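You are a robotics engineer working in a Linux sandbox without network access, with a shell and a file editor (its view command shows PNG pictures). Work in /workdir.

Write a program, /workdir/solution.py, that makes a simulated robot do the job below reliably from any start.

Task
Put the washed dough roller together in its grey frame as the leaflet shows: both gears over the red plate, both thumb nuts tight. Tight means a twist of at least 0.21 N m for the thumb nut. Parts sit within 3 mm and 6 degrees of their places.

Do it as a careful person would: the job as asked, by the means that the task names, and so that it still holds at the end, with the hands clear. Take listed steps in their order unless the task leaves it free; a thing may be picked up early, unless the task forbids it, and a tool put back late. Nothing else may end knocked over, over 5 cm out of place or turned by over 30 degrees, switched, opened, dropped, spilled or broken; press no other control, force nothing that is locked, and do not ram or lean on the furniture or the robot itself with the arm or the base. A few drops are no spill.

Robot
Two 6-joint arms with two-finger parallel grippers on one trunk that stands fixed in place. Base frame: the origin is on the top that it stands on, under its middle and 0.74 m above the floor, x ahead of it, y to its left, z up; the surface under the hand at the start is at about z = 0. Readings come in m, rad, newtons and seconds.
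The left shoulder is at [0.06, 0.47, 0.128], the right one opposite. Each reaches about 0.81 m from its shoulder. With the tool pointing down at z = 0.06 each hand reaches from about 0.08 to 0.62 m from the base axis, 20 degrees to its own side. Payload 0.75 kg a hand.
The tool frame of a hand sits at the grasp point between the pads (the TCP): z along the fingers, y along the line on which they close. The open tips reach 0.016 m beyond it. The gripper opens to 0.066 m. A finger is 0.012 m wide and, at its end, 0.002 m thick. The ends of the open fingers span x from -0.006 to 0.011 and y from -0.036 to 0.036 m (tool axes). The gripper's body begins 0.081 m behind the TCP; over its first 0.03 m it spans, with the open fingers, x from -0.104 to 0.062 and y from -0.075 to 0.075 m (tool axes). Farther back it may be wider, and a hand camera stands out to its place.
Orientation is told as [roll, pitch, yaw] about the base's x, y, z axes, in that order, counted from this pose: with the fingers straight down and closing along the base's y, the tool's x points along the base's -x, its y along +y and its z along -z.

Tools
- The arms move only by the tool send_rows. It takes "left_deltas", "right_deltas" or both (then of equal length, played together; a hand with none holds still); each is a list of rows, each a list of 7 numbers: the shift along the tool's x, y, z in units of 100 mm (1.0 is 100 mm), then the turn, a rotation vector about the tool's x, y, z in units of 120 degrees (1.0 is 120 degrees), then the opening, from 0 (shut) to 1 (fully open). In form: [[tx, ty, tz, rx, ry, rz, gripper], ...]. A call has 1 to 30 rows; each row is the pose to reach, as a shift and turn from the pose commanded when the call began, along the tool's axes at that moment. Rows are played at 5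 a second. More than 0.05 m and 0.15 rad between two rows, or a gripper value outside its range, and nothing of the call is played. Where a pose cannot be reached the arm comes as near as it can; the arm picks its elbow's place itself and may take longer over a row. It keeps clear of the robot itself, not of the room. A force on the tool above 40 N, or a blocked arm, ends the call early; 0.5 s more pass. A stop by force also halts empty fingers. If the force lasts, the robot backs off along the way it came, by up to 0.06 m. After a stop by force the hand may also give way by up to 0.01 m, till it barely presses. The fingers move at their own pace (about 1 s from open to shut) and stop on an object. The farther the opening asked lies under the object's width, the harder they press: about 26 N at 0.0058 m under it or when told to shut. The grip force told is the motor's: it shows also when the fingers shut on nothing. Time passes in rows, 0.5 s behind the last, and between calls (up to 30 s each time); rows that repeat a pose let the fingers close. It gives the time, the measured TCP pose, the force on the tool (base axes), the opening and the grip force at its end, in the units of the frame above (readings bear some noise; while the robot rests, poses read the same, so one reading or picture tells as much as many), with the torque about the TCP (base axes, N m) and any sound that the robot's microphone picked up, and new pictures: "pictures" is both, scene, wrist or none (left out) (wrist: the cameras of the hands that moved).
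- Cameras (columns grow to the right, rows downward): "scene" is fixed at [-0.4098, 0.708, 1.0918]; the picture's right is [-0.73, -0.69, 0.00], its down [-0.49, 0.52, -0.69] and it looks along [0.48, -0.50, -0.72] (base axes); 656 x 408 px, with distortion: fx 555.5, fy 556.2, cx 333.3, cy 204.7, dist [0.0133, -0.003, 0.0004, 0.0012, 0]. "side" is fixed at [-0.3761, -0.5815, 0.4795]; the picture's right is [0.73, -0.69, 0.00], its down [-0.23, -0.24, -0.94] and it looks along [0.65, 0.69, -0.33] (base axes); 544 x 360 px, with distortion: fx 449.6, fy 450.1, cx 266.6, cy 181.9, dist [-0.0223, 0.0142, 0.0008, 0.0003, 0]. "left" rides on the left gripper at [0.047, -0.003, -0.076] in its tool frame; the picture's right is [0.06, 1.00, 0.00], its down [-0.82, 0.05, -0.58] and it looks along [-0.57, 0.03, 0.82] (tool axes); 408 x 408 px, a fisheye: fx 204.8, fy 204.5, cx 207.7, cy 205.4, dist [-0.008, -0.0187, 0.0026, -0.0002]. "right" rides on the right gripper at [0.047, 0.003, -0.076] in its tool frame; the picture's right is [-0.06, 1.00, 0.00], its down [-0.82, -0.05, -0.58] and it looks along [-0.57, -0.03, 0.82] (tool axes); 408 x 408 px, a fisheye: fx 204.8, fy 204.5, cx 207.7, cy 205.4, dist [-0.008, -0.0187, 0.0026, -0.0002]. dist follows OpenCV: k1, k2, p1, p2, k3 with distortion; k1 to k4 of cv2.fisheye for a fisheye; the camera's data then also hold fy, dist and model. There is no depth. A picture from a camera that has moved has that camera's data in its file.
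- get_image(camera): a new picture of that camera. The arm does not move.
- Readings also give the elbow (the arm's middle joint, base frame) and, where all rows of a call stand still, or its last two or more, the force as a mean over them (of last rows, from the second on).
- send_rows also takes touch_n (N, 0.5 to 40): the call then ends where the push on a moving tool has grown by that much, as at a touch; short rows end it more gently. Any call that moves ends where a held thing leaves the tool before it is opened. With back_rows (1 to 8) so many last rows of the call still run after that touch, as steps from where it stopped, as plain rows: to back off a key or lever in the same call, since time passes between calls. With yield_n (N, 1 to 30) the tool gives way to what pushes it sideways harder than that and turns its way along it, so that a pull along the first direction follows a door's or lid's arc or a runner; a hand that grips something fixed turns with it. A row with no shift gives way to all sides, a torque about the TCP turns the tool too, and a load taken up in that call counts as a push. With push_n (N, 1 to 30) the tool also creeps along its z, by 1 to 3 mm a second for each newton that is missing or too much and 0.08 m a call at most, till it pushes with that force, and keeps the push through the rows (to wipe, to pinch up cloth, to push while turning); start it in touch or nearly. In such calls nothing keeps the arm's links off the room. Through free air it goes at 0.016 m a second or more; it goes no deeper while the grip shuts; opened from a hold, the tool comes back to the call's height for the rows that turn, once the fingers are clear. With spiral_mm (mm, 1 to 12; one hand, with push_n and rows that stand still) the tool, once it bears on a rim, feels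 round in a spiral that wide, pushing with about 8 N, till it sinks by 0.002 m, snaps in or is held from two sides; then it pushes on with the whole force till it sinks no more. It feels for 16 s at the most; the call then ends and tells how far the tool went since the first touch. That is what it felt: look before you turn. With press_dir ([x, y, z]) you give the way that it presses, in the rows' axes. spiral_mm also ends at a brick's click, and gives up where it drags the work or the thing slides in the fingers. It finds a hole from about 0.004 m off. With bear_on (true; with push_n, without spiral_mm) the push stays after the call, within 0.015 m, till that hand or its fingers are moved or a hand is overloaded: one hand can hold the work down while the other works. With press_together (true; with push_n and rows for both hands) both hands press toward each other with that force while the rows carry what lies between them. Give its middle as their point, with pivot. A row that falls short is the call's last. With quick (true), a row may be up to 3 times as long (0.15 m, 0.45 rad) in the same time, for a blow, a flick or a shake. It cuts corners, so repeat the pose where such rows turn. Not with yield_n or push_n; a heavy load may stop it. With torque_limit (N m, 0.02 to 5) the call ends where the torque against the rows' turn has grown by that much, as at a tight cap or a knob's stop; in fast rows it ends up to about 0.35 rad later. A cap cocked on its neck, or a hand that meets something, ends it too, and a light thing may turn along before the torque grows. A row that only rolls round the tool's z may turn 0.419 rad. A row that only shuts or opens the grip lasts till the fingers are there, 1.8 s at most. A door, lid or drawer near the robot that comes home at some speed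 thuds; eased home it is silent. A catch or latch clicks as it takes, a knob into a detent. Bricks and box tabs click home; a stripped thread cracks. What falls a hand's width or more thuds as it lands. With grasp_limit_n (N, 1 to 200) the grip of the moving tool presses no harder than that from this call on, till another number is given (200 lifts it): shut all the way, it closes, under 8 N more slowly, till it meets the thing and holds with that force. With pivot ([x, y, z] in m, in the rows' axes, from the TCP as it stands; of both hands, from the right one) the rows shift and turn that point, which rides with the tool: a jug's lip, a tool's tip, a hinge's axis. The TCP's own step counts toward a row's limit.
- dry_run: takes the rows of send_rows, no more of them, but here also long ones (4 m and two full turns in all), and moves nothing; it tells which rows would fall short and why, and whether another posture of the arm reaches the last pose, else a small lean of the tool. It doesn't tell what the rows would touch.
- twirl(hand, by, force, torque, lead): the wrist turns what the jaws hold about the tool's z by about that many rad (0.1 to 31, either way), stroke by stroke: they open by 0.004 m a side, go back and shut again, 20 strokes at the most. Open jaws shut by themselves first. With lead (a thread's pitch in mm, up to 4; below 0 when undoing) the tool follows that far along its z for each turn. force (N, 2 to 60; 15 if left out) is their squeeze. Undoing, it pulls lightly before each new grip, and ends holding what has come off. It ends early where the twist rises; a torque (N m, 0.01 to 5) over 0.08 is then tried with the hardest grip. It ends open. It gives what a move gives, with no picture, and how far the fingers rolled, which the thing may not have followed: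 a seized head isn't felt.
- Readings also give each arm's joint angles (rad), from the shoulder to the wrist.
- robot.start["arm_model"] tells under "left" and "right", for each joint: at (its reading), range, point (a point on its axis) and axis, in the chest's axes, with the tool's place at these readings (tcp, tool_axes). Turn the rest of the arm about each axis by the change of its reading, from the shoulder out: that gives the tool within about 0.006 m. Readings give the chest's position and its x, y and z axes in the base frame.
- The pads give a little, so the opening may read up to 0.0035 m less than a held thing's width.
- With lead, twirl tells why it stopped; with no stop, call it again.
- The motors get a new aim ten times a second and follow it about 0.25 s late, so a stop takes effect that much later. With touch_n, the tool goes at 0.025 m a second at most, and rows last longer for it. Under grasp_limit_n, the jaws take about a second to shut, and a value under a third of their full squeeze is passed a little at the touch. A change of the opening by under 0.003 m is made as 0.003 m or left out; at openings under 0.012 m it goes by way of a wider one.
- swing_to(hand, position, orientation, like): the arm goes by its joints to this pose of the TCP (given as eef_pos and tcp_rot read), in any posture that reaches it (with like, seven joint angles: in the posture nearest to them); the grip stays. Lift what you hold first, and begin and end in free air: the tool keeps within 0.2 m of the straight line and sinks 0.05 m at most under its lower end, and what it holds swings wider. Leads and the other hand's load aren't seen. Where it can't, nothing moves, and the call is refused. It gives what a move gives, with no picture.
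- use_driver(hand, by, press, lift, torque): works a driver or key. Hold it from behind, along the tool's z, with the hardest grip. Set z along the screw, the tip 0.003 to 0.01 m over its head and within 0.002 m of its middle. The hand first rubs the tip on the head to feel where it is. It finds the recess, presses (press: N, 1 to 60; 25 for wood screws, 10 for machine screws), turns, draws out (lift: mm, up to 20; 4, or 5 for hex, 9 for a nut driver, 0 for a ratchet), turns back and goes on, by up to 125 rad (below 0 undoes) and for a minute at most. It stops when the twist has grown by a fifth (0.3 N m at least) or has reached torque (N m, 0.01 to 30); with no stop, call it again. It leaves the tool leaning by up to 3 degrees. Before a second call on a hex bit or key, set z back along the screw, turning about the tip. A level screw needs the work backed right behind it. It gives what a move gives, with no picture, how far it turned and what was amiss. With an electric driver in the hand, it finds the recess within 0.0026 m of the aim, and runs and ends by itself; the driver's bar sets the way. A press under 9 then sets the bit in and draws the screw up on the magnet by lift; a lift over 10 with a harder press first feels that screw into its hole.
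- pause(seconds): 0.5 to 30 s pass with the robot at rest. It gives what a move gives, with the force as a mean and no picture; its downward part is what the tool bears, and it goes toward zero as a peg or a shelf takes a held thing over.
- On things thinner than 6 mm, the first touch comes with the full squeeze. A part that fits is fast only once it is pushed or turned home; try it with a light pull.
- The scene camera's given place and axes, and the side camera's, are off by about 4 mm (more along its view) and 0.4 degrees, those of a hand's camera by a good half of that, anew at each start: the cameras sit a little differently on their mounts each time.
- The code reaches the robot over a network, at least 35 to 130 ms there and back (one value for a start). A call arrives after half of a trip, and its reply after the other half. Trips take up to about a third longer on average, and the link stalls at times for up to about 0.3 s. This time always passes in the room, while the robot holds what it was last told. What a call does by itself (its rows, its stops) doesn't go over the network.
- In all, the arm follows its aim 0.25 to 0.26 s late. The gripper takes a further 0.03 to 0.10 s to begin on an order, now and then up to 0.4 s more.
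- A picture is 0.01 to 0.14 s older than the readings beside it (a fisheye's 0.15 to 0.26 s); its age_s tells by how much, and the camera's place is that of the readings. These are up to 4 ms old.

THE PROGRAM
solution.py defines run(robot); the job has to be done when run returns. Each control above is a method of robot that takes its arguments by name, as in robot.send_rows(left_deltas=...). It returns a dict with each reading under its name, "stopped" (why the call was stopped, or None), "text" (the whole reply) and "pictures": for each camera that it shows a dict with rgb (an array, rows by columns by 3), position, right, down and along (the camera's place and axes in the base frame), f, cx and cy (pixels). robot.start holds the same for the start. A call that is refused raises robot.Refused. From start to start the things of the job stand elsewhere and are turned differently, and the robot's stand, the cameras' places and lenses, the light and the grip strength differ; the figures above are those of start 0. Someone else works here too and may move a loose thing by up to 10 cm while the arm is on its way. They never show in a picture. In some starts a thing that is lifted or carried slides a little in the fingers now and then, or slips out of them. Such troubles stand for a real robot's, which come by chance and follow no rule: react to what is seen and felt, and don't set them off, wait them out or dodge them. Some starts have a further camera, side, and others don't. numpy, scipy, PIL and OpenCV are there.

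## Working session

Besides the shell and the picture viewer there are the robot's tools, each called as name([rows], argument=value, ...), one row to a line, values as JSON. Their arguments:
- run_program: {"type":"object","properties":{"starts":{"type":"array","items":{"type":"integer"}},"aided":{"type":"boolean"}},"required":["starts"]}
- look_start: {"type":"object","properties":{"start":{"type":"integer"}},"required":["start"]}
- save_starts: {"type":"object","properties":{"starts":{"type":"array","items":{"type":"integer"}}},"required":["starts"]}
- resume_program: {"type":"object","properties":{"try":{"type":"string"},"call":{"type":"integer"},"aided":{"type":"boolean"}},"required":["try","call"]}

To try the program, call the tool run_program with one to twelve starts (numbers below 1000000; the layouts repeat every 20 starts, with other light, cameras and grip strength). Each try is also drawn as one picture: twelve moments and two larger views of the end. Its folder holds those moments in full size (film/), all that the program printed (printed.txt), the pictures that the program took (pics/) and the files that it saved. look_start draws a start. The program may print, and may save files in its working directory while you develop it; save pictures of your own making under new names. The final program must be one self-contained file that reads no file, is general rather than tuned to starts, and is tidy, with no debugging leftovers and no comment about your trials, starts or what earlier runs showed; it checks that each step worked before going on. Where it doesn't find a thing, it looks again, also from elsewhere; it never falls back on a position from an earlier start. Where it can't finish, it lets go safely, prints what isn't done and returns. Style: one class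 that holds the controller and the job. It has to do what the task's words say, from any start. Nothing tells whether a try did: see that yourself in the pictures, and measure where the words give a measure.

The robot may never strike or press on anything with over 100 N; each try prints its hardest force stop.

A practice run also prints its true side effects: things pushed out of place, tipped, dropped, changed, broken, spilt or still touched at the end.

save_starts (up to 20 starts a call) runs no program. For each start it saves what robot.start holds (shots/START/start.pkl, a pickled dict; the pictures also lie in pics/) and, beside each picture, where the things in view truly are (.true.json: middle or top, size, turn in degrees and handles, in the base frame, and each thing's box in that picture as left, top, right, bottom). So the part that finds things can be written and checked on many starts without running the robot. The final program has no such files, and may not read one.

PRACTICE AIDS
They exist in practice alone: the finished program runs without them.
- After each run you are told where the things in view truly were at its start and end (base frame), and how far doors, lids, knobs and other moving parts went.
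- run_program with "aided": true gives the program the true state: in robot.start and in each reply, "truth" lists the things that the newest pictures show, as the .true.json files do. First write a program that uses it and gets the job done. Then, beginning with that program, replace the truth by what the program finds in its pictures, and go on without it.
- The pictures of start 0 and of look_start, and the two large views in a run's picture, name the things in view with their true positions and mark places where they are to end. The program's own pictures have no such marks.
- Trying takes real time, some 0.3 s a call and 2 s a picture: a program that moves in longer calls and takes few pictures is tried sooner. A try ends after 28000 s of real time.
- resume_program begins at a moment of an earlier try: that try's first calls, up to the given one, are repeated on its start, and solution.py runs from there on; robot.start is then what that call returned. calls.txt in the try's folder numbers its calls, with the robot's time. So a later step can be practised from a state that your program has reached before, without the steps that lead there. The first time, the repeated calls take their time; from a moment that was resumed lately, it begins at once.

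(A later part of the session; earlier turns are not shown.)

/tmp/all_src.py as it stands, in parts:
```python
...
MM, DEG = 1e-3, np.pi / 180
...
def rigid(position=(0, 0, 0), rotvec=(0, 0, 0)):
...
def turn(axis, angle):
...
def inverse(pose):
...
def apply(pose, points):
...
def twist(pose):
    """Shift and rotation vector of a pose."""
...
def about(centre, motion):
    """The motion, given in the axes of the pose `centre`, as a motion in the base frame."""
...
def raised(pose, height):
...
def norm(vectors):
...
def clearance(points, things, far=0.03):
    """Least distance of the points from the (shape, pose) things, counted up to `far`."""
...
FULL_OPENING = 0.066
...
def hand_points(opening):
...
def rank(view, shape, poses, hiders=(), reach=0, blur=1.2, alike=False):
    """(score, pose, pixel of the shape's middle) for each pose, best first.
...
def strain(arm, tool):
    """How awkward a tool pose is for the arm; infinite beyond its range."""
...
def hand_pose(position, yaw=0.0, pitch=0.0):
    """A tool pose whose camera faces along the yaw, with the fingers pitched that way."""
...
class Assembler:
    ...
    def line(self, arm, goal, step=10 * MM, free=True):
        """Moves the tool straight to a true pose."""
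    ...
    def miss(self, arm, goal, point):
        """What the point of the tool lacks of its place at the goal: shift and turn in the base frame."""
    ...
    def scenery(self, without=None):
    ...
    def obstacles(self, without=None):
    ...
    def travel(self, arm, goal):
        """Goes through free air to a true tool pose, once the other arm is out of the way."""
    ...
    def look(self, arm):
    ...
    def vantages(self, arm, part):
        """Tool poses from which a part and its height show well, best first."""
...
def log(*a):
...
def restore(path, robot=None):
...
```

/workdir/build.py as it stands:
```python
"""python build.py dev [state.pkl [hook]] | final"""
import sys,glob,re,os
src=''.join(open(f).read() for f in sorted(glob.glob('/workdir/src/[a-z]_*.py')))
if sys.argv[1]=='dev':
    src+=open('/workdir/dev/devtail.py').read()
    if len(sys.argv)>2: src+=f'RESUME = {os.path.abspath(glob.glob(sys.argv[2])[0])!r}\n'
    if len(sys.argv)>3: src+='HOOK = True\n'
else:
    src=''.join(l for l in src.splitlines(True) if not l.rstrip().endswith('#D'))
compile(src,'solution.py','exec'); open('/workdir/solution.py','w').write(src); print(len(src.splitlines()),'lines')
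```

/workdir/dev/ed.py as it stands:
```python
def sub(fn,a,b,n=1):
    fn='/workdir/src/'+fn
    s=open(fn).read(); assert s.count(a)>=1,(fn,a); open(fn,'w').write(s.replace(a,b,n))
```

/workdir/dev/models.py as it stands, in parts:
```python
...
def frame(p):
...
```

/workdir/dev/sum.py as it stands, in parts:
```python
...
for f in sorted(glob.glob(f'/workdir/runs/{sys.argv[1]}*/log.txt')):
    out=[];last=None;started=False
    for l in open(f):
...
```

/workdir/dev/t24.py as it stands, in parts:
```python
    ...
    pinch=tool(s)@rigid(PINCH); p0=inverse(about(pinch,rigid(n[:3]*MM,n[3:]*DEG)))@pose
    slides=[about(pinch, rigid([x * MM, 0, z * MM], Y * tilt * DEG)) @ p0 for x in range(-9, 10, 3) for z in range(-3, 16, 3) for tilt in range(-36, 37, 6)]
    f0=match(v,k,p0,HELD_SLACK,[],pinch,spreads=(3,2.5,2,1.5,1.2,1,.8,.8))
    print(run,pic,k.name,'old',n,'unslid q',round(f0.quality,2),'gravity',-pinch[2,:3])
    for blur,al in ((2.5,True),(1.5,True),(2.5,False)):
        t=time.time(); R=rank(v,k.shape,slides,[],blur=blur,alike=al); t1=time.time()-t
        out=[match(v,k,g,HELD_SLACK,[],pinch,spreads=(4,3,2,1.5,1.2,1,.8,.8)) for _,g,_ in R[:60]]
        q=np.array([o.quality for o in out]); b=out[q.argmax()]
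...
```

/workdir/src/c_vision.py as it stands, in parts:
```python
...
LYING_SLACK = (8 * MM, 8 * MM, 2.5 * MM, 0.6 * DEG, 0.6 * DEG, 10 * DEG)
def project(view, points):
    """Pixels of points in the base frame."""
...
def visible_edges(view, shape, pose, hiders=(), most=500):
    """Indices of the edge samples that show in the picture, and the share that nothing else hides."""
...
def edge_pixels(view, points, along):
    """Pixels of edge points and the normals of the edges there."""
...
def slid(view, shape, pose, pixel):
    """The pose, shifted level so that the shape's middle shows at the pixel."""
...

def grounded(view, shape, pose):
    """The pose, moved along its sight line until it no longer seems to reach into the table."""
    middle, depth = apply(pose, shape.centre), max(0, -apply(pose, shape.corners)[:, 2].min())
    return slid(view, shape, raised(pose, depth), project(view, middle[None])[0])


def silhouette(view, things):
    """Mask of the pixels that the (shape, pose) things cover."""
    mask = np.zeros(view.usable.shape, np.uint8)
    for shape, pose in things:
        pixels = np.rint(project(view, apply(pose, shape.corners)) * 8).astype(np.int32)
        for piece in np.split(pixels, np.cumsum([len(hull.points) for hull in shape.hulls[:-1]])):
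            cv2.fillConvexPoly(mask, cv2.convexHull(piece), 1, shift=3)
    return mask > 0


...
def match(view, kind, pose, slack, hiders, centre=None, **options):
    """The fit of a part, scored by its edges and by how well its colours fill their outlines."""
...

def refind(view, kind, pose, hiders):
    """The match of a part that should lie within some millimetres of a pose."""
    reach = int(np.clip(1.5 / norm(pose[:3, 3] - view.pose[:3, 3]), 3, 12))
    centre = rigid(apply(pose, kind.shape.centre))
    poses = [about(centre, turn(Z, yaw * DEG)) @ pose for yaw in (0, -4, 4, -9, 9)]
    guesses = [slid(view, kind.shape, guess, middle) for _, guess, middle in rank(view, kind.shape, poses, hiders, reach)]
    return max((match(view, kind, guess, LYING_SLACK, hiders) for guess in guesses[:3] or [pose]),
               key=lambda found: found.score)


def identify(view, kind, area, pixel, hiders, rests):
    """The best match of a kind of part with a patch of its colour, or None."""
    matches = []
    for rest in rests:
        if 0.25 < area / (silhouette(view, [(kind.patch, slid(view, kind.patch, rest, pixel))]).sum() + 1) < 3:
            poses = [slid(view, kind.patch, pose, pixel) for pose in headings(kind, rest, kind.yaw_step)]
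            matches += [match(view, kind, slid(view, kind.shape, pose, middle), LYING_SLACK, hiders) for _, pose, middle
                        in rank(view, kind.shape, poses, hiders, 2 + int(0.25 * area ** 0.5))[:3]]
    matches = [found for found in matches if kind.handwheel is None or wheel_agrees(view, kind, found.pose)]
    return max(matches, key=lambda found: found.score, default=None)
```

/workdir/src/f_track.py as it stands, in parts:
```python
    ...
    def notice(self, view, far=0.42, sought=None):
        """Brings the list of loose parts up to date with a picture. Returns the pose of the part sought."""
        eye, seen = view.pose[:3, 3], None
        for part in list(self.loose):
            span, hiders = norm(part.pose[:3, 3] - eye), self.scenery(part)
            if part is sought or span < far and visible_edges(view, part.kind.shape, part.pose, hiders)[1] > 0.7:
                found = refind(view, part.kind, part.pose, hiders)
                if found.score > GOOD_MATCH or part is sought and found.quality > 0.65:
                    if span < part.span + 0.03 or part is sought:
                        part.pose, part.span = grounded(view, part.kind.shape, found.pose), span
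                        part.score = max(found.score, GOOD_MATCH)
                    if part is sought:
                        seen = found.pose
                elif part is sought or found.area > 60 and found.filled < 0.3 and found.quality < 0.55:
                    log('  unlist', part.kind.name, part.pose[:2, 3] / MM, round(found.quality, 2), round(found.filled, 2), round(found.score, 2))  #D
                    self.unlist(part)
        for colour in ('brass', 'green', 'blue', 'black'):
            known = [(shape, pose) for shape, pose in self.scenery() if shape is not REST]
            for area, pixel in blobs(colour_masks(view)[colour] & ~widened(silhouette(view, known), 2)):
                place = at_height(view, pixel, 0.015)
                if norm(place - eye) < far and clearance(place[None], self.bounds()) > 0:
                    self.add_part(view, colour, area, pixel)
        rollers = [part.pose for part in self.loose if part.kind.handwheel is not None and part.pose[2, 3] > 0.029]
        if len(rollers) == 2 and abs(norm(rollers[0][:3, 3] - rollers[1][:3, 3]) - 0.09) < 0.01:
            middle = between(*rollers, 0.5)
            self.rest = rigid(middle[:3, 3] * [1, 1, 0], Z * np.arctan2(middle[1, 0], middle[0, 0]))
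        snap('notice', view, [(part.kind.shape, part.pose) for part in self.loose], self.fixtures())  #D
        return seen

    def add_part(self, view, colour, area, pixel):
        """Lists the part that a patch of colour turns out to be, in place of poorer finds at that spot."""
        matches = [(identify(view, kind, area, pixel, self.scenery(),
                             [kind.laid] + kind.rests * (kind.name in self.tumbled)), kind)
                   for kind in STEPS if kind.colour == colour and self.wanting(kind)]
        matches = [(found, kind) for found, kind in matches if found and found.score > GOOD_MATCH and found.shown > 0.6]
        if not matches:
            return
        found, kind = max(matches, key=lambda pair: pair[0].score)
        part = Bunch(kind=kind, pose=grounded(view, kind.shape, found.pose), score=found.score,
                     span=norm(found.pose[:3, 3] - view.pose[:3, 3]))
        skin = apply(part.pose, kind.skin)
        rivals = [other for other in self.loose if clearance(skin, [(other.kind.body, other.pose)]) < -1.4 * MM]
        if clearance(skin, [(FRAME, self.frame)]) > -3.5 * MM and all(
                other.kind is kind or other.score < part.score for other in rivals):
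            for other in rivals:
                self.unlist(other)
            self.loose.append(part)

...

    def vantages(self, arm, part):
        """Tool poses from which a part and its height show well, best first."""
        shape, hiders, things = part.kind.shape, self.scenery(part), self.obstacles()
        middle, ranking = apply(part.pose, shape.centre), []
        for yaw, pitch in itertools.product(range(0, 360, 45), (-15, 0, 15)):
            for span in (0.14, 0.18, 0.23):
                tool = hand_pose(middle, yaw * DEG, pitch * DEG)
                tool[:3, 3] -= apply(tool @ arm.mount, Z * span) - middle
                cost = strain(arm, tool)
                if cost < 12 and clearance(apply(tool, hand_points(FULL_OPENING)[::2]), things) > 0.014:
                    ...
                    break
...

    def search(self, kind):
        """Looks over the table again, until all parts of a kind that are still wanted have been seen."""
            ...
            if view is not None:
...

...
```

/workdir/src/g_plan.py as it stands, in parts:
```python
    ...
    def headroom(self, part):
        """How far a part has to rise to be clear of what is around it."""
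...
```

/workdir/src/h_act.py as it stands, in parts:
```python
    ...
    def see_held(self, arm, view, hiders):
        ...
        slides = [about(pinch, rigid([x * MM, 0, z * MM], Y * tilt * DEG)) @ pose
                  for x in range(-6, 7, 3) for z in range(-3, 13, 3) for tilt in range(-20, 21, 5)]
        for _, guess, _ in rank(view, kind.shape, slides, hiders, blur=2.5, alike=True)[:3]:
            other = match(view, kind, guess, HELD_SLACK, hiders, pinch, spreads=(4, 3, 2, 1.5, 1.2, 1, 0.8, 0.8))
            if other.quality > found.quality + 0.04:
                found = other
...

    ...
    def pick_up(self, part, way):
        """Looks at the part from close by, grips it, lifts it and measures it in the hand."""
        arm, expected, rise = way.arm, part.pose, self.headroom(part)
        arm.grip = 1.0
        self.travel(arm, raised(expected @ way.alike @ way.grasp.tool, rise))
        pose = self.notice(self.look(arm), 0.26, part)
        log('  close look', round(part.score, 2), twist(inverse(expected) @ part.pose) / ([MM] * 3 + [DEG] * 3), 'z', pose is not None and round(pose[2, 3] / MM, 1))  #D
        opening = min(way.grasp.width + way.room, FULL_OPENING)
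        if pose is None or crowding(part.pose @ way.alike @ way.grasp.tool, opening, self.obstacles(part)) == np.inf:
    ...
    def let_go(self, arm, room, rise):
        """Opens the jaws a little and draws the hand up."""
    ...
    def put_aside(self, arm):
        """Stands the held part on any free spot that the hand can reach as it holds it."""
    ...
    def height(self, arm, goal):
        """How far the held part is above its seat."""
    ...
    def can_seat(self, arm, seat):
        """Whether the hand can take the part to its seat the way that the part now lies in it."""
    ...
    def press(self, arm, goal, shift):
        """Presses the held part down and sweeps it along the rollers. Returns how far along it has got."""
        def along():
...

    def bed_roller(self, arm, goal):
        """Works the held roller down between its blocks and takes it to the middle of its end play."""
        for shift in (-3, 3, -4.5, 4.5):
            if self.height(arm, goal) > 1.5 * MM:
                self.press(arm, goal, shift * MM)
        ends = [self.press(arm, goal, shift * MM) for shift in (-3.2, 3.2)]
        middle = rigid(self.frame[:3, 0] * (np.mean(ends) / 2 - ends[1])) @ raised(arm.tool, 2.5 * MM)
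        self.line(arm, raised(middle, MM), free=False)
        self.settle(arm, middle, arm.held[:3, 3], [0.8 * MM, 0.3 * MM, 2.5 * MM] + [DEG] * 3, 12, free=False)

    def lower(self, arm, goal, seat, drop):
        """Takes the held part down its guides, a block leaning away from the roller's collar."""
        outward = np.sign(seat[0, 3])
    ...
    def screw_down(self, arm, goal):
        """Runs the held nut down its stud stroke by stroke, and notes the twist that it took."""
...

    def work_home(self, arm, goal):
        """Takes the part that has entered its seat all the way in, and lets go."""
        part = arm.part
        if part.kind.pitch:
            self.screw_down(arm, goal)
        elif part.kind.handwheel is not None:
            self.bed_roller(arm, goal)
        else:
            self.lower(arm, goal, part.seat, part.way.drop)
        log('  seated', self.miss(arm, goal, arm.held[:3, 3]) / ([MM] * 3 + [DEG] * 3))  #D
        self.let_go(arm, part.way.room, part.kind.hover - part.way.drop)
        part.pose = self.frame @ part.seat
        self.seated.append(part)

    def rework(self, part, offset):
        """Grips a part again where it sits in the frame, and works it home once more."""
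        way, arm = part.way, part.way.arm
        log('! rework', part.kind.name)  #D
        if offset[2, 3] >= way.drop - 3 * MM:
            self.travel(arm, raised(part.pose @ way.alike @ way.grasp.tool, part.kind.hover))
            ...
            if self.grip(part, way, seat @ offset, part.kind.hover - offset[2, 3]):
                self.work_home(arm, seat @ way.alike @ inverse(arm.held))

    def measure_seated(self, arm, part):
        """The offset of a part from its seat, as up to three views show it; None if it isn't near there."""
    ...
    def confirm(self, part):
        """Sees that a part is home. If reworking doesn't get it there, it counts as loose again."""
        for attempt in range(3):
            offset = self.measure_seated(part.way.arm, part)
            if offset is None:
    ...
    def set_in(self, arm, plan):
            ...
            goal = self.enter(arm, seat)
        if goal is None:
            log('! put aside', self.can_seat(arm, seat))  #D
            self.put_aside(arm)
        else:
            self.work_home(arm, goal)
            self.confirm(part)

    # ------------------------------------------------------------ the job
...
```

```bash
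cd /workdir/dev && cat > e1.py <<'E'
from ed import sub
sub('h_act.py',"""                  for x in range(-6, 7, 3) for z in range(-3, 13, 3) for tilt in range(-20, 21, 5)]
        for _, guess, _ in rank(view, kind.shape, slides, hiders, blur=2.5, alike=True)[:3]:
            other""","""                  for x in range(-9, 10, 3) for z in range(-3, 16, 3) for tilt in range(-36, 37, 6)]
        unslid = found
        for count, (_, guess, _) in enumerate(rank(view, kind.shape, slides, hiders, blur=2, alike=True)[:20]):
            if count == 3 and found is unslid and found.quality > 0.65:
                break
            other""")
sub('h_act.py',"""            if other.quality > found.quality + 0.04:""","""            if other.quality > max(found.quality, unslid.quality + 0.04):""")
a=open('/workdir/src/h_act.py').read()
old=a[a.index('    def bed_roller('):a.index('    def lower(')]
sub('h_act.py',old,'''    def bed_roller(self, arm, goal):
        """Sweeps the held roller until it is caught between its blocks, and eases it to the middle of its play."""
        ends, way = [], -1
        while len(ends) < 3 or len(ends) < 7 and abs(ends[-1] - ends[-2]) > 3.4 * MM:
            ends.append(self.press(arm, goal, way * 7 * MM))
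            way = -way
        middle, level = np.mean(ends[-2:]), raised(goal, self.height(arm, goal) + 1.5 * MM)
        for lead in np.arange(-0.5, 6, 0.5) * MM:
            if way * (self.press(arm, level, middle + way * lead) - middle) > -0.3 * MM:
                break

''')
old=a[a.index('    def work_home('):a.index('    def rework(')]
sub('h_act.py',old,'''    def work_home(self, arm, goal):
        """Takes the part that has entered its seat all the way in. Tells whether it felt like that."""
        part = arm.part
        if part.kind.pitch:
            self.screw_down(arm, goal)
            return True
        if part.kind.handwheel is not None:
            self.bed_roller(arm, goal)
        else:
            self.lower(arm, goal, part.seat, part.way.drop)
        log('  seated', self.miss(arm, goal, arm.held[:3, 3]) / ([MM] * 3 + [DEG] * 3))  #D
        return self.height(arm, goal) < part.way.drop + 9 * MM

    def leave_seated(self, arm):
        part = self.let_go(arm, arm.part.way.room, arm.part.kind.hover - arm.part.way.drop)
        part.pose = self.frame @ part.seat
        self.seated.append(part)

''')
sub('h_act.py',"""                self.work_home(arm, seat @ way.alike @ inverse(arm.held))
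""","""                self.work_home(arm, seat @ way.alike @ inverse(arm.held))
                self.leave_seated(arm)
""")
sub('h_act.py',"""        if goal is None:
            log('! put aside', self.can_seat(arm, seat))  #D
            self.put_aside(arm)
        else:
            self.work_home(arm, goal)
            self.confirm(part)
""","""        if goal is not None:
            if self.work_home(arm, goal):
                self.leave_seated(arm)
                return self.confirm(part)
            self.line(arm, raised(goal, part.kind.hover), free=False)
        log('! put aside', goal is None, self.can_seat(arm, seat))  #D
        return self.put_aside(arm)
""")
E
python e1.py; cat > t25.py <<'E'
from lib import *
job,tag,plan=restore(glob.glob('/workdir/runs/015_start50/state_97_set_in.pkl')[0])
p=plan.part; p.pose=job.frame@plan.seat; job.seated.append(p)
for arm in job.arms:
    print(arm.name, arm is plan.pick.arm, len(job.vantages(arm,p)))
    shape=p.kind.shape; middle=apply(p.pose,shape.centre); things=job.obstacles()
    for yaw in range(0,360,45):
        row=[]
        for pitch in (-15,0,15,30):
            for span in (.14,.18,.23):
                tool = hand_pose(middle, yaw * DEG, pitch * DEG)
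                tool[:3, 3] -= apply(tool @ arm.mount, Z * span) - middle
                row.append('%3.0f/%3.0f'%(min(99,strain(arm,tool)),clearance(apply(tool, hand_points(FULL_OPENING)[::2]), things)*1e3))
        print(yaw,' '.join(row))
E
python t25.py
```

```text
right False 17
0   0/ -7   0/  2   0/ 27   0/ -7   0/  8   0/ 30   0/ -7   0/ 20   0/ 30   0/ -4   0/ 13   0/ 11
45   0/ -6   0/ -1   0/ 27   0/ -8   0/  0   0/ 27   0/ -2   0/  9   0/ 30   2/ -6   1/ 11   0/ 30
90   0/  1   0/ -7   0/  6   0/ -4   0/ -7   0/ 19   0/ -6   0/  5   0/ 30   0/ -6   0/  3   0/ 24
135   0/ -8   0/  2   0/ 20   0/ -6   0/  6   0/ 27   0/ -2   0/ 13   0/ 30   0/ -5   0/  3   0/ 30
180   0/ -8   0/ -4   0/ 18   0/ -8   0/  2   0/ 30   0/ -7   0/ 20   0/ 30   0/ -5   0/ 16   6/ 30
225   2/ -4   3/ 11   4/ 28   5/  1   6/ -5  99/ 14  99/ -7  99/ -8  99/ 14  99/-12  99/ -7  99/ 25
270   0/  5   0/ 21   0/  8   0/  9   0/  1   0/ -2   0/ -2   0/ -7  99/ 16   1/ -5  99/ -6  99/ 27
315   0/ -4   0/ 10   0/  5   0/ -2   0/ -5   0/  1   0/-11   0/ -8   0/ 15   0/-11   0/ -8   0/ 25
left True 0
0  99/ -7  99/ -3  99/ 30  99/ -7  99/  5  99/ 30   9/ -6  99/ 21  99/ 30   2/ -1   3/ 13   5/ 21
45  99/ -7  99/ -1  99/ 23  99/ -8  99/  4  99/ 30  99/ -3  99/ 12  99/ 30  99/ -4  99/  8  99/ 30
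90  99/  4  99/ -5  99/  7  99/ -2  99/ -5  99/ 21  99/ -2  99/  3  99/ 30  99/ -3  99/  7  99/ 23
135  99/ -8  99/  4  99/ 10  99/ -8  99/  2  99/ 19  99/ -1  99/ 10  99/ 30  99/ -4  99/  8  99/ 30
180  99/ -6  99/  0  99/ 19  99/ -6  99/  1  99/ 30  99/ -7  99/ 21  99/ 30  99/ -1  99/ 17  99/ 30
225  99/ -3  99/  8  99/ 23  99/  1  99/ -3  99/ 16   4/ -7   3/ -8   4/ 11   0/-12   0/ -7   0/ 23
270  99/  6  99/ 25  99/ 14   7/ 11   3/  4   1/  6   0/ -2   0/ -3   0/ 14   0/ -3   0/ -4   0/ 29
315  99/ -3  99/ 12  99/ 10   8/ -0   4/ -2   2/ -2   0/ -9   0/ -8   0/ 11   0/-15   0/ -8   0/ 22
```

```bash
cd /workdir && python - <<'E'
import glob,re
import numpy as np
Q={}
for f in sorted(glob.glob('runs/01[345]*/log.txt')):
    last=None;cl=None
    for l in open(f):
        b=l[8:].strip()
        n=[float(x) for x in re.findall(r'-?\d+\.\d*(?:e-?\d+)?',b)]
        if b.startswith('PLAN'): last=' '.join(b.split()[1:3])
        if b.startswith('close look'): cl=(l[:9],n) if len(n)==8 else None
        if b.startswith('held') and cl:
            Q.setdefault(last,[]).append([cl[1][0],cl[1][7],*n[3:6]])
            if cl[1][0]<.58 and 'roller' not in last or abs(n[5])>2.2: print(f.split('/')[1],cl[0],last,cl[1],n[3:9])
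            cl=None
for k,v in Q.items(): print(k,len(v),np.round(np.percentile(v,[0,5,50,95,100],axis=0).T[[0,1,4]],2).tolist())
E
```

```text
013_start2 215 p51   upper bearing [0.54, 2.5, -0.7, -0.1, 0.3, 0.4, 1.1, -0.7] [-0.1, 0.3, 0.2, -0.3, -0.3, -0.3]
013_start2 260 p58   upper bearing [0.53, 1.1, 0.7, 0.6, 0.3, 0.2, 0.1, 0.6] [-0.2, -0.0, -0.1, -0.4, -0.7, -0.1]
013_start5 234 p50   upper bearing [0.57, -0.8, 0.2, -0.1, -0.3, 0.0, 1.1, -0.6] [0.6, 0.1, 0.1, 1.9, 0.5, 0.1]
014_start20 317 p64   bridge bar [0.61, 1.9, -1.7, -0.3, 0.7, 0.1, 0.2, 0.7] [-0.6, 0.2, 3.8, 0.2, -0.7, 0.2]
014_start22 233 p51   upper bearing [0.56, 0.4, 0.2, 0.0, -0.5, 0.6, -0.1, -1.8] [0.1, 0.1, -1.0, -0.2, -0.5, -0.1]
014_start22 252 p54   upper bearing [0.56, 0.6, 1.1, 0.6, 0.7, 0.1, 0.0, 0.6] [0.1, 0.0, -0.1, -0.0, -0.3, -0.1]
014_start28 222 p48   upper bearing [0.5, 0.7, -0.8, 0.0, -0.3, -0.1, -0.3, 0.1] [-0.5, 0.2, -0.6, 0.2, -0.4, -0.1]
014_start29 219 p49   upper bearing [0.56, -0.5, -0.7, -0.2, -0.0, -0.1, 1.9, -2.0] [-0.1, -0.2, -2.3, 0.6, 0.6, 0.4]
014_start29 239 p52   upper bearing [0.53, -0.9, -0.9, 0.1, 0.2, 0.1, 0.4, -0.3] [-0.1, 0.2, -0.8, 0.8, 0.2, -0.1]
014_start31 256 p53   upper bearing [0.54, -0.1, -1.1, 0.3, 0.1, -0.1, 0.2, 0.3] [-0.4, 0.6, -0.4, -0.1, -0.1, 0.3]
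014_start31 345 p69   thumb nut [0.82, -0.8, -1.0, -0.1, 0.1, 0.1, 1.4, -1.2] [-0.3, 0.5, -2.3, 0.6, 0.6, -0.1]
014_start32 214 p48   upper bearing [0.56, 0.8, -2.2, 0.1, -0.4, 0.0, -0.1, -0.6] [-0.2, 0.2, -0.3, -0.0, -0.4, -0.1]
014_start33 225 p48   upper bearing [0.56, -3.2, 0.8, 0.1, -0.1, -0.1, -0.4, -0.2] [0.7, 0.1, -0.4, 0.5, -0.1, 0.1]
014_start33 266 p55   upper bearing [0.57, 0.4, 2.2, 0.4, 1.1, -0.0, 0.3, -0.7] [-0.3, 0.3, -0.4, -0.3, -1.0, -0.1]
014_start34 270 p56   upper bearing [0.57, -1.5, 4.9, 0.1, 0.0, -0.0, -0.9, 0.1] [0.4, 0.1, 0.3, 0.2, 0.6, -0.3]
014_start34 564 p83   thumb nut [0.82, -0.4, -0.0, 0.0, 0.0, 0.0, -0.0, -0.5] [-3.8, 0.6, 3.9, -0.0, -12.3, -0.1]
014_start36  43 p19   lower bearing [0.53, -8.4, 1.3, 1.5, 0.4, 0.4, -5.3, 5.6] [-1.7, 0.4, 4.0, -2.0, -0.9, -0.1]
014_start38  62 p23   lower bearing [0.58, 0.2, -1.6, 2.9, -2.8, 0.1, -1.6, 3.1] [-4.3, 0.2, 11.4, -0.5, -2.5, 0.7]
014_start38 212 p46   upper bearing [0.56, 0.6, -0.7, 0.0, -0.7, 0.1, -0.8, 0.3] [0.0, 0.1, -0.7, -0.1, -0.4, -0.3]
014_start38 276 p58   dough chute [0.74, 4.7, 0.7, 0.7, 0.2, -1.6, 0.5, -0.8] [-0.6, 0.0, 2.5, 0.8, -0.5, -0.2]
015_start44 518 p78   thumb nut [0.82, 1.5, 1.3, 0.1, -0.1, 0.4, -7.3, -1.6] [-0.1, -0.0, -2.6, -0.8, 1.2, -0.1]
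015_start45 206 p50   upper bearing [0.53, -0.5, -1.1, -0.1, -0.4, 0.0, 0.9, -0.5] [-0.1, 0.2, 0.7, 1.2, 0.9, -0.0]
015_start45 274 p62   dough chute [0.79, -1.0, 0.6, -0.0, 0.0, -0.1, 0.1, -1.2] [-0.7, 0.1, 2.6, -0.0, 0.7, -0.5]
015_start46 194 p46   upper bearing [0.56, 0.4, -2.2, -0.0, 0.3, 0.0, 0.5, -1.0] [-0.2, 0.0, -0.8, 0.3, -0.1, 0.0]
015_start47  43 p19   lower bearing [0.5, -0.3, -4.3, -2.7, 0.5, 0.5, -0.4, 1.7] [-1.0, 0.1, 0.4, -0.6, -1.5, -0.8]
015_start55 240 p56   upper bearing [0.57, 5.6, -1.1, 0.1, 0.2, -0.2, 0.6, -5.0] [-1.0, 0.5, 0.2, 0.3, -0.8, -0.9]
015_start59 315 p62   upper bearing [0.56, 3.0, 0.9, 0.1, 0.1, 0.2, 0.5, -0.2] [-0.5, 0.4, -0.7, -0.4, -0.6, -0.1]
lower bearing 56 [[0.5, 0.64, 0.75, 0.79, 0.8], [-6.0, -1.9, 0.05, 2.8, 5.6], [-1.7, -1.32, -0.2, 1.58, 11.4]]
handwheel roller 28 [[0.73, 0.74, 0.76, 0.78, 0.78], [20.0, 21.44, 35.1, 35.8, 35.8], [-1.6, -1.46, -0.8, -0.3, 0.1]]
middle bearing 55 [[0.65, 0.67, 0.71, 0.77, 0.79], [-3.3, -1.33, -0.1, 1.83, 41.0], [-1.0, -0.8, -0.1, 0.5, 1.2]]
plain roller 24 [[0.7, 0.73, 0.75, 0.78, 0.78], [33.6, 33.72, 34.65, 35.48, 35.5], [-1.8, -1.67, -1.3, -0.55, -0.5]]
upper bearing 55 [[0.5, 0.53, 0.6, 0.73, 0.84], [-5.2, -2.0, -0.5, 1.66, 2.1], [-2.3, -1.13, -0.4, 0.33, 0.7]]
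dough chute 47 [[0.69, 0.75, 0.8, 0.84, 0.84], [-4.7, -2.37, -0.5, 2.01, 4.5], [-2.0, -1.11, 0.1, 1.99, 2.6]]
bridge bar 22 [[0.6, 0.61, 0.68, 0.74, 0.75], [-2.4, -2.35, 0.25, 1.69, 1.7], [-2.0, -1.36, 0.1, 1.1, 3.8]]
thumb nut 49 [[0.75, 0.77, 0.8, 0.83, 0.85], [-5.7, -3.84, -0.9, 0.66, 1.0], [-2.6, -1.8, -0.8, 0.46, 3.9]]
```

```bash
cd /workdir && grep -n -B9 -A3 SLIP runs/015_start76/log.txt | cut -c1-170; grep "loose dough" runs/015_start76/log.txt; grep -B9 -A3 SLIP runs/014_start34/log.txt | cut -c1-170; grep "loose lower" runs/014_start3[68]/log.txt
```

```text
182-274 p57   seated [-0.3 0.8 1.3 0.2 -0.1 0.4]
183-279 p58   frame 0.73 0.38 [ 0.5 -0.2 0.4 -0.3 0.2 -0.1]
184-279 p58   check dough chute 0.77 0.98 0.77 1.0 [ 0.9 0.1 -0. 0.5 -0.2 0.2]
185-279 p58 CHECKPOINT plan cpu 53 clock 506
186-279 p58 PLAN dough chute right from [ 468.7 -261.6 0.4] to [ 0. -53.] via None cost 2.4=0.3+2.1+0.0 tilt 20 drop 0.0
187-282 p59   close look 0.54 [-4.8 11. 3.7 -0.5 -0.6 1.1] z 4.2
188-285 p59   settle 1 [-0.1 -0. -0.3 -0.3 -0.4 -0.2]
189-287 p59   gripped 3.1 [-0.9 0.4 -0.7 -0.4 -0.2 -0.3]
190-288 p59 STOP send_rows stopped in row 6 (right hand): the held thing left the tool; the commanded pose is now the measured one at [ 428.9 -257.4 88.7] w 0.0
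191:288 p59 SLIP dough chute [ 470.1 -273.3 49. ]
192-288 p59 CHECKPOINT slip cpu 55 clock 524
193-291 p60 CHECKPOINT plan cpu 55 clock 526
194-291 p60 PLAN dough chute right from [ 468.3 -269.9 0.4] to [ 0. -53.] via None cost 2.4=0.3+2.1+0.0 tilt 20 drop 0.0
 40 p18   loose dough chute [ 468.6 -261.4 17.4] 0.78 0.3 [-8.4 5.6 0.4]
 40 p18   loose dough chute [ 336.6 201.6 17.1] 0.79 0.29 [ 1.6 -4.4 0.1]
167 p39   set down [ 0. -0.1 0.6 -0.1 -0. -0.1]
170 p39 CHECKPOINT plan cpu 30 clock 306
170 p39 PLAN middle bearing block left from [ 140. 0. 0.] to [-65. 0.] via None cost 2.9=0.0+2.9+0.0 tilt 0 drop 0.0
172 p39   route short by 6.4 ends [30.0, 15.1] gap 15.1
175 p40   close look 0.72 [-0.7 -0.5 0.1 -0.1 0.1 0.2] z -0.2
179 p40   settle 2 [-0.1 0.6 -0.2 -0.2 -0.3 0.1]
181 p40   gripped 21.9 [ 0.4 -0.6 -0.1 -0.4 -0.4 0.2]
183 p41   held 0.77 0.85 0.93 [ 0.4 0.6 -0.2 -0.6 -0. -0.1] w 21.9
184 p41 STOP send_rows stopped in row 7 (left hand): the held thing left the tool; the commanded pose is now the measured one at [ 230. 57. 170.6] w 0.0
184 p41 SLIP middle bearing block [ 229.2 58.2 129.2]
184 p41 CHECKPOINT slip cpu 32 clock 334
187 p42 CHECKPOINT plan cpu 33 clock 335
187 p42 NO PLAN middle bearing block 0 [] [21]
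runs/014_start36/log.txt: 40 p18   loose lower bearing block [ 163.9 -242.2 9.1] 0.68 0.35 [-12.1 2.8 0.1]
runs/014_start36/log.txt: 40 p18   loose lower bearing block [ 373.2 -360.3 12.9] 0.69 0.27 [-9.8 4.7 3.9]
runs/014_start38/log.txt: 40 p18   loose lower bearing block [ 407.4 -298.2 9.3] 0.77 0.27 [ 2.4 -8.2 0.3]
runs/014_start38/log.txt: 40 p18   loose lower bearing block [ 351.7 -367.9 15.6] 0.71 0.27 [ 1.7 -5.9 6.6]
```

```bash
cd /workdir/dev && cat > e2.py <<'E'
from ed import sub
def cut(fn,a,b):
    s=open('/workdir/src/'+fn).read(); return s[s.index(a):s.index(b,s.index(a)+1)]
sub('c_vision.py',cut('c_vision.py','def grounded(','def silhouette('),'''def grounded(view, shape, found):
    """The pose of a fit, moved along its sight line to the height and slant at which it was guessed to rest."""
    level = turn(Z, twist(found.motion)[5]) @ inverse(found.motion) @ found.pose
    return slid(view, shape, level, project(view, apply(found.pose, shape.centre)[None])[0])


''')
sub('c_vision.py',cut('c_vision.py','def refind(','def identify('),'''def refind(view, kind, pose, hiders):
    """The match of a part that should lie within a centimetre or so of a pose."""
    reach = int(np.clip(1.5 / norm(pose[:3, 3] - view.pose[:3, 3]), 3, 12))
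    centre = rigid(apply(pose, kind.shape.centre))
    poses = [about(centre, turn(Z, yaw * DEG)) @ pose for yaw in (0, -4, 4, -9, 9)]
    ranking = rank(view, kind.shape, poses, hiders, reach)[:3] + rank(view, kind.shape, poses, hiders, 2 * reach, 2)[:2]
    guesses = [slid(view, kind.shape, guess, middle) for _, guess, middle in ranking]
    return max((match(view, kind, guess, LYING_SLACK, hiders) for guess in guesses or [pose]),
               key=lambda found: found.score)


''')
sub('f_track.py','grounded(view, part.kind.shape, found.pose)','grounded(view, part.kind.shape, found)')
sub('f_track.py','grounded(view, kind.shape, found.pose)','grounded(view, kind.shape, found)')
sub('f_track.py',cut('f_track.py','    def vantages(','    def search('),'''    def vantages(self, part, handy):
        """Arms and tool poses from which a part and its height show well, best first."""
        shape, hiders, things = part.kind.shape, self.scenery(part), self.obstacles()
        middle, ranking = apply(part.pose, shape.centre), []
        for arm, yaw, pitch in itertools.product(self.arms, range(0, 360, 45), (-15, 0, 15, 30)):
            for span in (0.14, 0.18, 0.23):
                tool = hand_pose(middle, yaw * DEG, pitch * DEG)
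                tool[:3, 3] -= apply(tool @ arm.mount, Z * span) - middle
                cost = strain(arm, tool) + 20 * (arm is not handy)
                if cost < 32 and clearance(apply(tool, hand_points(FULL_OPENING)[::2]), things) > 0.014:
                    view = Bunch(pose=tool @ arm.mount, fingers=[], **arm.lens)
                    index, share = visible_edges(view, shape, part.pose, hiders, 80)
                    points = apply(part.pose, shape.points[index])
                    pixels, normals = edge_pixels(view, points, shape.along[index] @ part.pose[:3, :3].T)
                    shifts = ((project(view, points + Z * MM) - pixels) * normals).sum(1)
                    ranking.append((share ** 2 * (shifts @ shifts) / (len(index) + 1) / (1 + cost / 20), arm, tool))
                    break
        return [entry[1:] for entry in sorted(ranking, key=lambda entry: -entry[0])]

''')
sub('h_act.py',"""    def measure_seated(self, arm, part):""","""    def measure_seated(self, part):""")
sub('h_act.py',"""        arm.grip = 1.0
        for tool in self.vantages(arm, part)[:6:2]:
            self.travel(arm, tool)""","""        for arm, tool in self.vantages(part, part.way.arm)[:6:2]:
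            arm.grip = 1.0
            self.travel(arm, tool)""")
sub('h_act.py',"self.measure_seated(part.way.arm, part)","self.measure_seated(part)")
sub('h_act.py',cut('h_act.py','        arm, expected, rise = way.arm','        opening = min(way'),'''        arm, rise = way.arm, self.headroom(part)
        arm.grip = 1.0
        for _ in range(3):
            expected = part.pose
            self.travel(arm, raised(expected @ way.alike @ way.grasp.tool, rise))
            pose = self.notice(self.look(arm), 0.26, part)
            log('  close look', round(part.score, 2), twist(inverse(expected) @ part.pose) / ([MM] * 3 + [DEG] * 3), 'z', pose is not None and round((pose - part.pose)[2, 3] / MM, 1))  #D
            if pose is None or norm((pose - expected)[:3, 3]) < 5 * MM:
                break
''')
E
python e2.py; grep -n "def plan" -A3 ../src/g_plan.py | head; cd ..; python build.py dev runs/015_start59/state_94_set_in.pkl
```

```text
83:    def plan(self, kind):
84-        """The next move for a kind of part: straight to a seat if that is easy, else to a better spot."""
85-        seats = [seat for seat in kind.seats if not any(part.seat is seat for part in self.seated)]
86-        parts = sorted((part for part in self.loose if part.kind is kind), key=lambda part: -part.score)[:len(seats)]
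1854 lines
```

resume_program(try="015_start59", call=94, aided=true)

```text
start 59: the program ran to its end; ended at 1145 s after 625 calls; force stops 0; side effects: none; picture: runs/016_start59/film.png
truly, at the start (base frame, m): lower bearing block middle [0.2, 0.069, 0.009], turned -68.0 degrees; lower bearing block middle [0.537, -0.312, 0.009], turned 65.0 degrees; middle bearing block middle [0.474, -0.147, 0.021], turned 56.0 degrees; middle bearing block middle [0.132, -0.145, 0.021], turned -71.0 degrees; upper bearing block middle [0.413, -0.178, 0.019], turned 82.0 degrees; upper bearing block middle [0.496, -0.224, 0.019], turned 30.0 degrees; handwheel roller middle [0.197, 0.316, 0.036], turned -109.0 degrees; plain roller middle [0.285, 0.296, 0.036], turned -109.0 degrees; dough chute middle [0.486, 0.302, 0.017], turned -93.0 degrees; dough chute middle [0.333, -0.297, 0.017], turned 124.0 degrees; bridge bar middle [0.467, 0.02, 0.006], turned -90.0 degrees; thumb nut middle [0.494, 0.155, 0.008], turned 165.0 degrees; thumb nut middle [0.343, -0.151, 0.008], turned -30.0 degrees; roller rest middle [0.244, 0.316, 0.02], turned -109.0 degrees; dough roller leaflet middle [0.634, 0.02, 0.133], turned -90.0 degrees
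truly, at the end (base frame, m): lower bearing block middle [0.32, 0.085, 0.039], turned 90.0 degrees; lower bearing block middle [0.32, -0.045, 0.039], turned 90.0 degrees; middle bearing block middle [0.32, 0.085, 0.069], turned -90.0 degrees; middle bearing block middle [0.32, -0.045, 0.069], turned 90.0 degrees; upper bearing block middle [0.32, 0.085, 0.108], turned 90.0 degrees; upper bearing block middle [0.32, -0.045, 0.108], turned -90.0 degrees; handwheel roller middle [0.32, 0.006, 0.048], turned -90.0 degrees; plain roller middle [0.32, 0.014, 0.089], turned -90.0 degrees; dough chute middle [0.373, 0.02, 0.063], turned -90.0 degrees; dough chute middle [0.267, 0.02, 0.063], turned -90.0 degrees; bridge bar middle [0.321, 0.02, 0.134], turned -90.0 degrees; thumb nut middle [0.293, 0.085, 0.148], turned 109.0 degrees; thumb nut middle [0.347, -0.045, 0.148], turned -142.0 degrees; roller rest middle [0.241, 0.317, 0.02], turned -109.0 degrees
calls 719 pics 55 cpu 49
```

```bash
cd /workdir && cat > dev/rol.py <<'E'
import glob,re,sys
for f in sorted(glob.glob(f'/workdir/runs/{sys.argv[1]}*/log.txt')):
    last='handwheel roller ?';row=[]
    for l in open(f):
        b=l[8:].strip()
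        n=[float(x) for x in re.findall(r'-?\d+\.\d*(?:e-?\d+)?',b)]
        if b.startswith('PLAN'): last=' '.join(b.split()[1:4]);row=[]
        if 'roller' in last:
            if b.startswith('entered'): row.append(f'E({n[1]},{-n[2]})')
            if b.startswith('pressed'): row.append((f'{n[0]:+.0f}:' if abs(n[0])==7 else '')+f'({n[2]},{-n[3]})')
            if b.startswith('check') and row: print(f.split('/')[3][2:].replace('start',''),last[0],last.split()[2][0],' '.join(row[:4]+['..%d'%len(row)]*(len(row)>5)+row[4:][-1:]),'C',n[4],n[6],n[8]); row=[]
E
python dev/rol.py 016; python dev/sum.py 016; grep -E "pressed" runs/016*/log.txt | head -20
```

```text
6_59 h ? E(1.2,4.1) -7:(-2.2,1.9) +7:(0.2,0.1) -7:(-2.2,-0.2) ..7 (-1.1,-1.4) C -1.0 -0.2 0.1
6_59 p l E(0.6,4.6) -7:(-2.3,1.8) +7:(0.2,-0.3) -7:(-2.3,0.2) ..12 (-0.6,-1.9) C -0.5 2.1 1.0
102 p2    pressed -7.0 [ 0.4 -2.2 -1.9 0.7 0.2 0.2]
103 p2    pressed 7.0 [-0.2 0.2 -0.1 -0.9 -0.2 -0. ]
104 p2    pressed -7.0 [ 0.6 -2.2 0.2 0.9 0.5 0.1]
105 p2    pressed -1.5 [ 1. -2.1 1.4 0.3 0.1 -0. ]
106 p2    pressed -0.9776892340465299 [ 0.8 -1.9 1.3 0.2 -0.1 -0. ]
107 p2    pressed -0.47768923404652985 [ 0.8 -1.1 1.4 0.2 -0.1 0. ]
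134 p7    pressed 1.5 [ 0.8 0.6 0.6 -0.3 0.2 0.2]
178 p15   pressed -1.5 [-0.3 -0.2 -2.8 0.4 0.3 -0.1]
179 p15   pressed 3.0 [-0.1 -0.2 -0.1 -0.2 -0.1 -0.2]
209 p20   pressed -7.0 [ 1.1 -2.3 -1.8 1.1 0.5 0.3]
210 p20   pressed 7.0 [-0. 0.2 0.3 -0.5 -0. 0. ]
211 p20   pressed -7.0 [ 1.6 -2.3 -0.2 1.1 0.5 0.5]
212 p20   pressed -1.5 [ 2.4 -2.3 0.6 0.3 0.3 -0. ]
213 p20   pressed -1.0 [ 1.9 -1.9 1.9 0.1 -0.1 -0.1]
214 p20   pressed -0.546621602061835 [ 1.4 -1.9 1.8 -0. -0. -0.1]
215 p20   pressed -0.04662160206183501 [ 1.3 -1.8 1.8 -0. -0. -0.1]
216 p20   pressed 0.453378397938165 [ 1.3 -1.8 1.8 -0. -0. 0. ]
217 p20   pressed 0.953378397938165 [ 1.3 -1.8 1.8 -0. -0. 0. ]
218 p20   pressed 1.5 [ 1. -1.6 1.7 -0. -0. 0. ]
219 p20   pressed 2.0 [ 0.4 -0.6 1.9 -0. 0.1 0. ]Traceback (most recent call last):
  File "/workdir/dev/sum.py", line 16, in <module>
    elif b.startswith('entered'): keep=-nums[2]>nums[6]-5 and 'roller' not in last or -nums[2]>4 and 'roller' in last
                                                              ^^^^^^^^^^^^^^^^^^^^
TypeError: argument of type 'NoneType' is not iterable
```

```bash
cd /workdir && sed -i "s/out=\[\];last=None/out=[];last=''/" dev/sum.py && python build.py dev && du -sh runs && df -h . | tail -1
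```

```text
1853 lines
2.2G	runs
/dev/vda        252G  3.7G   78G   5% /
```

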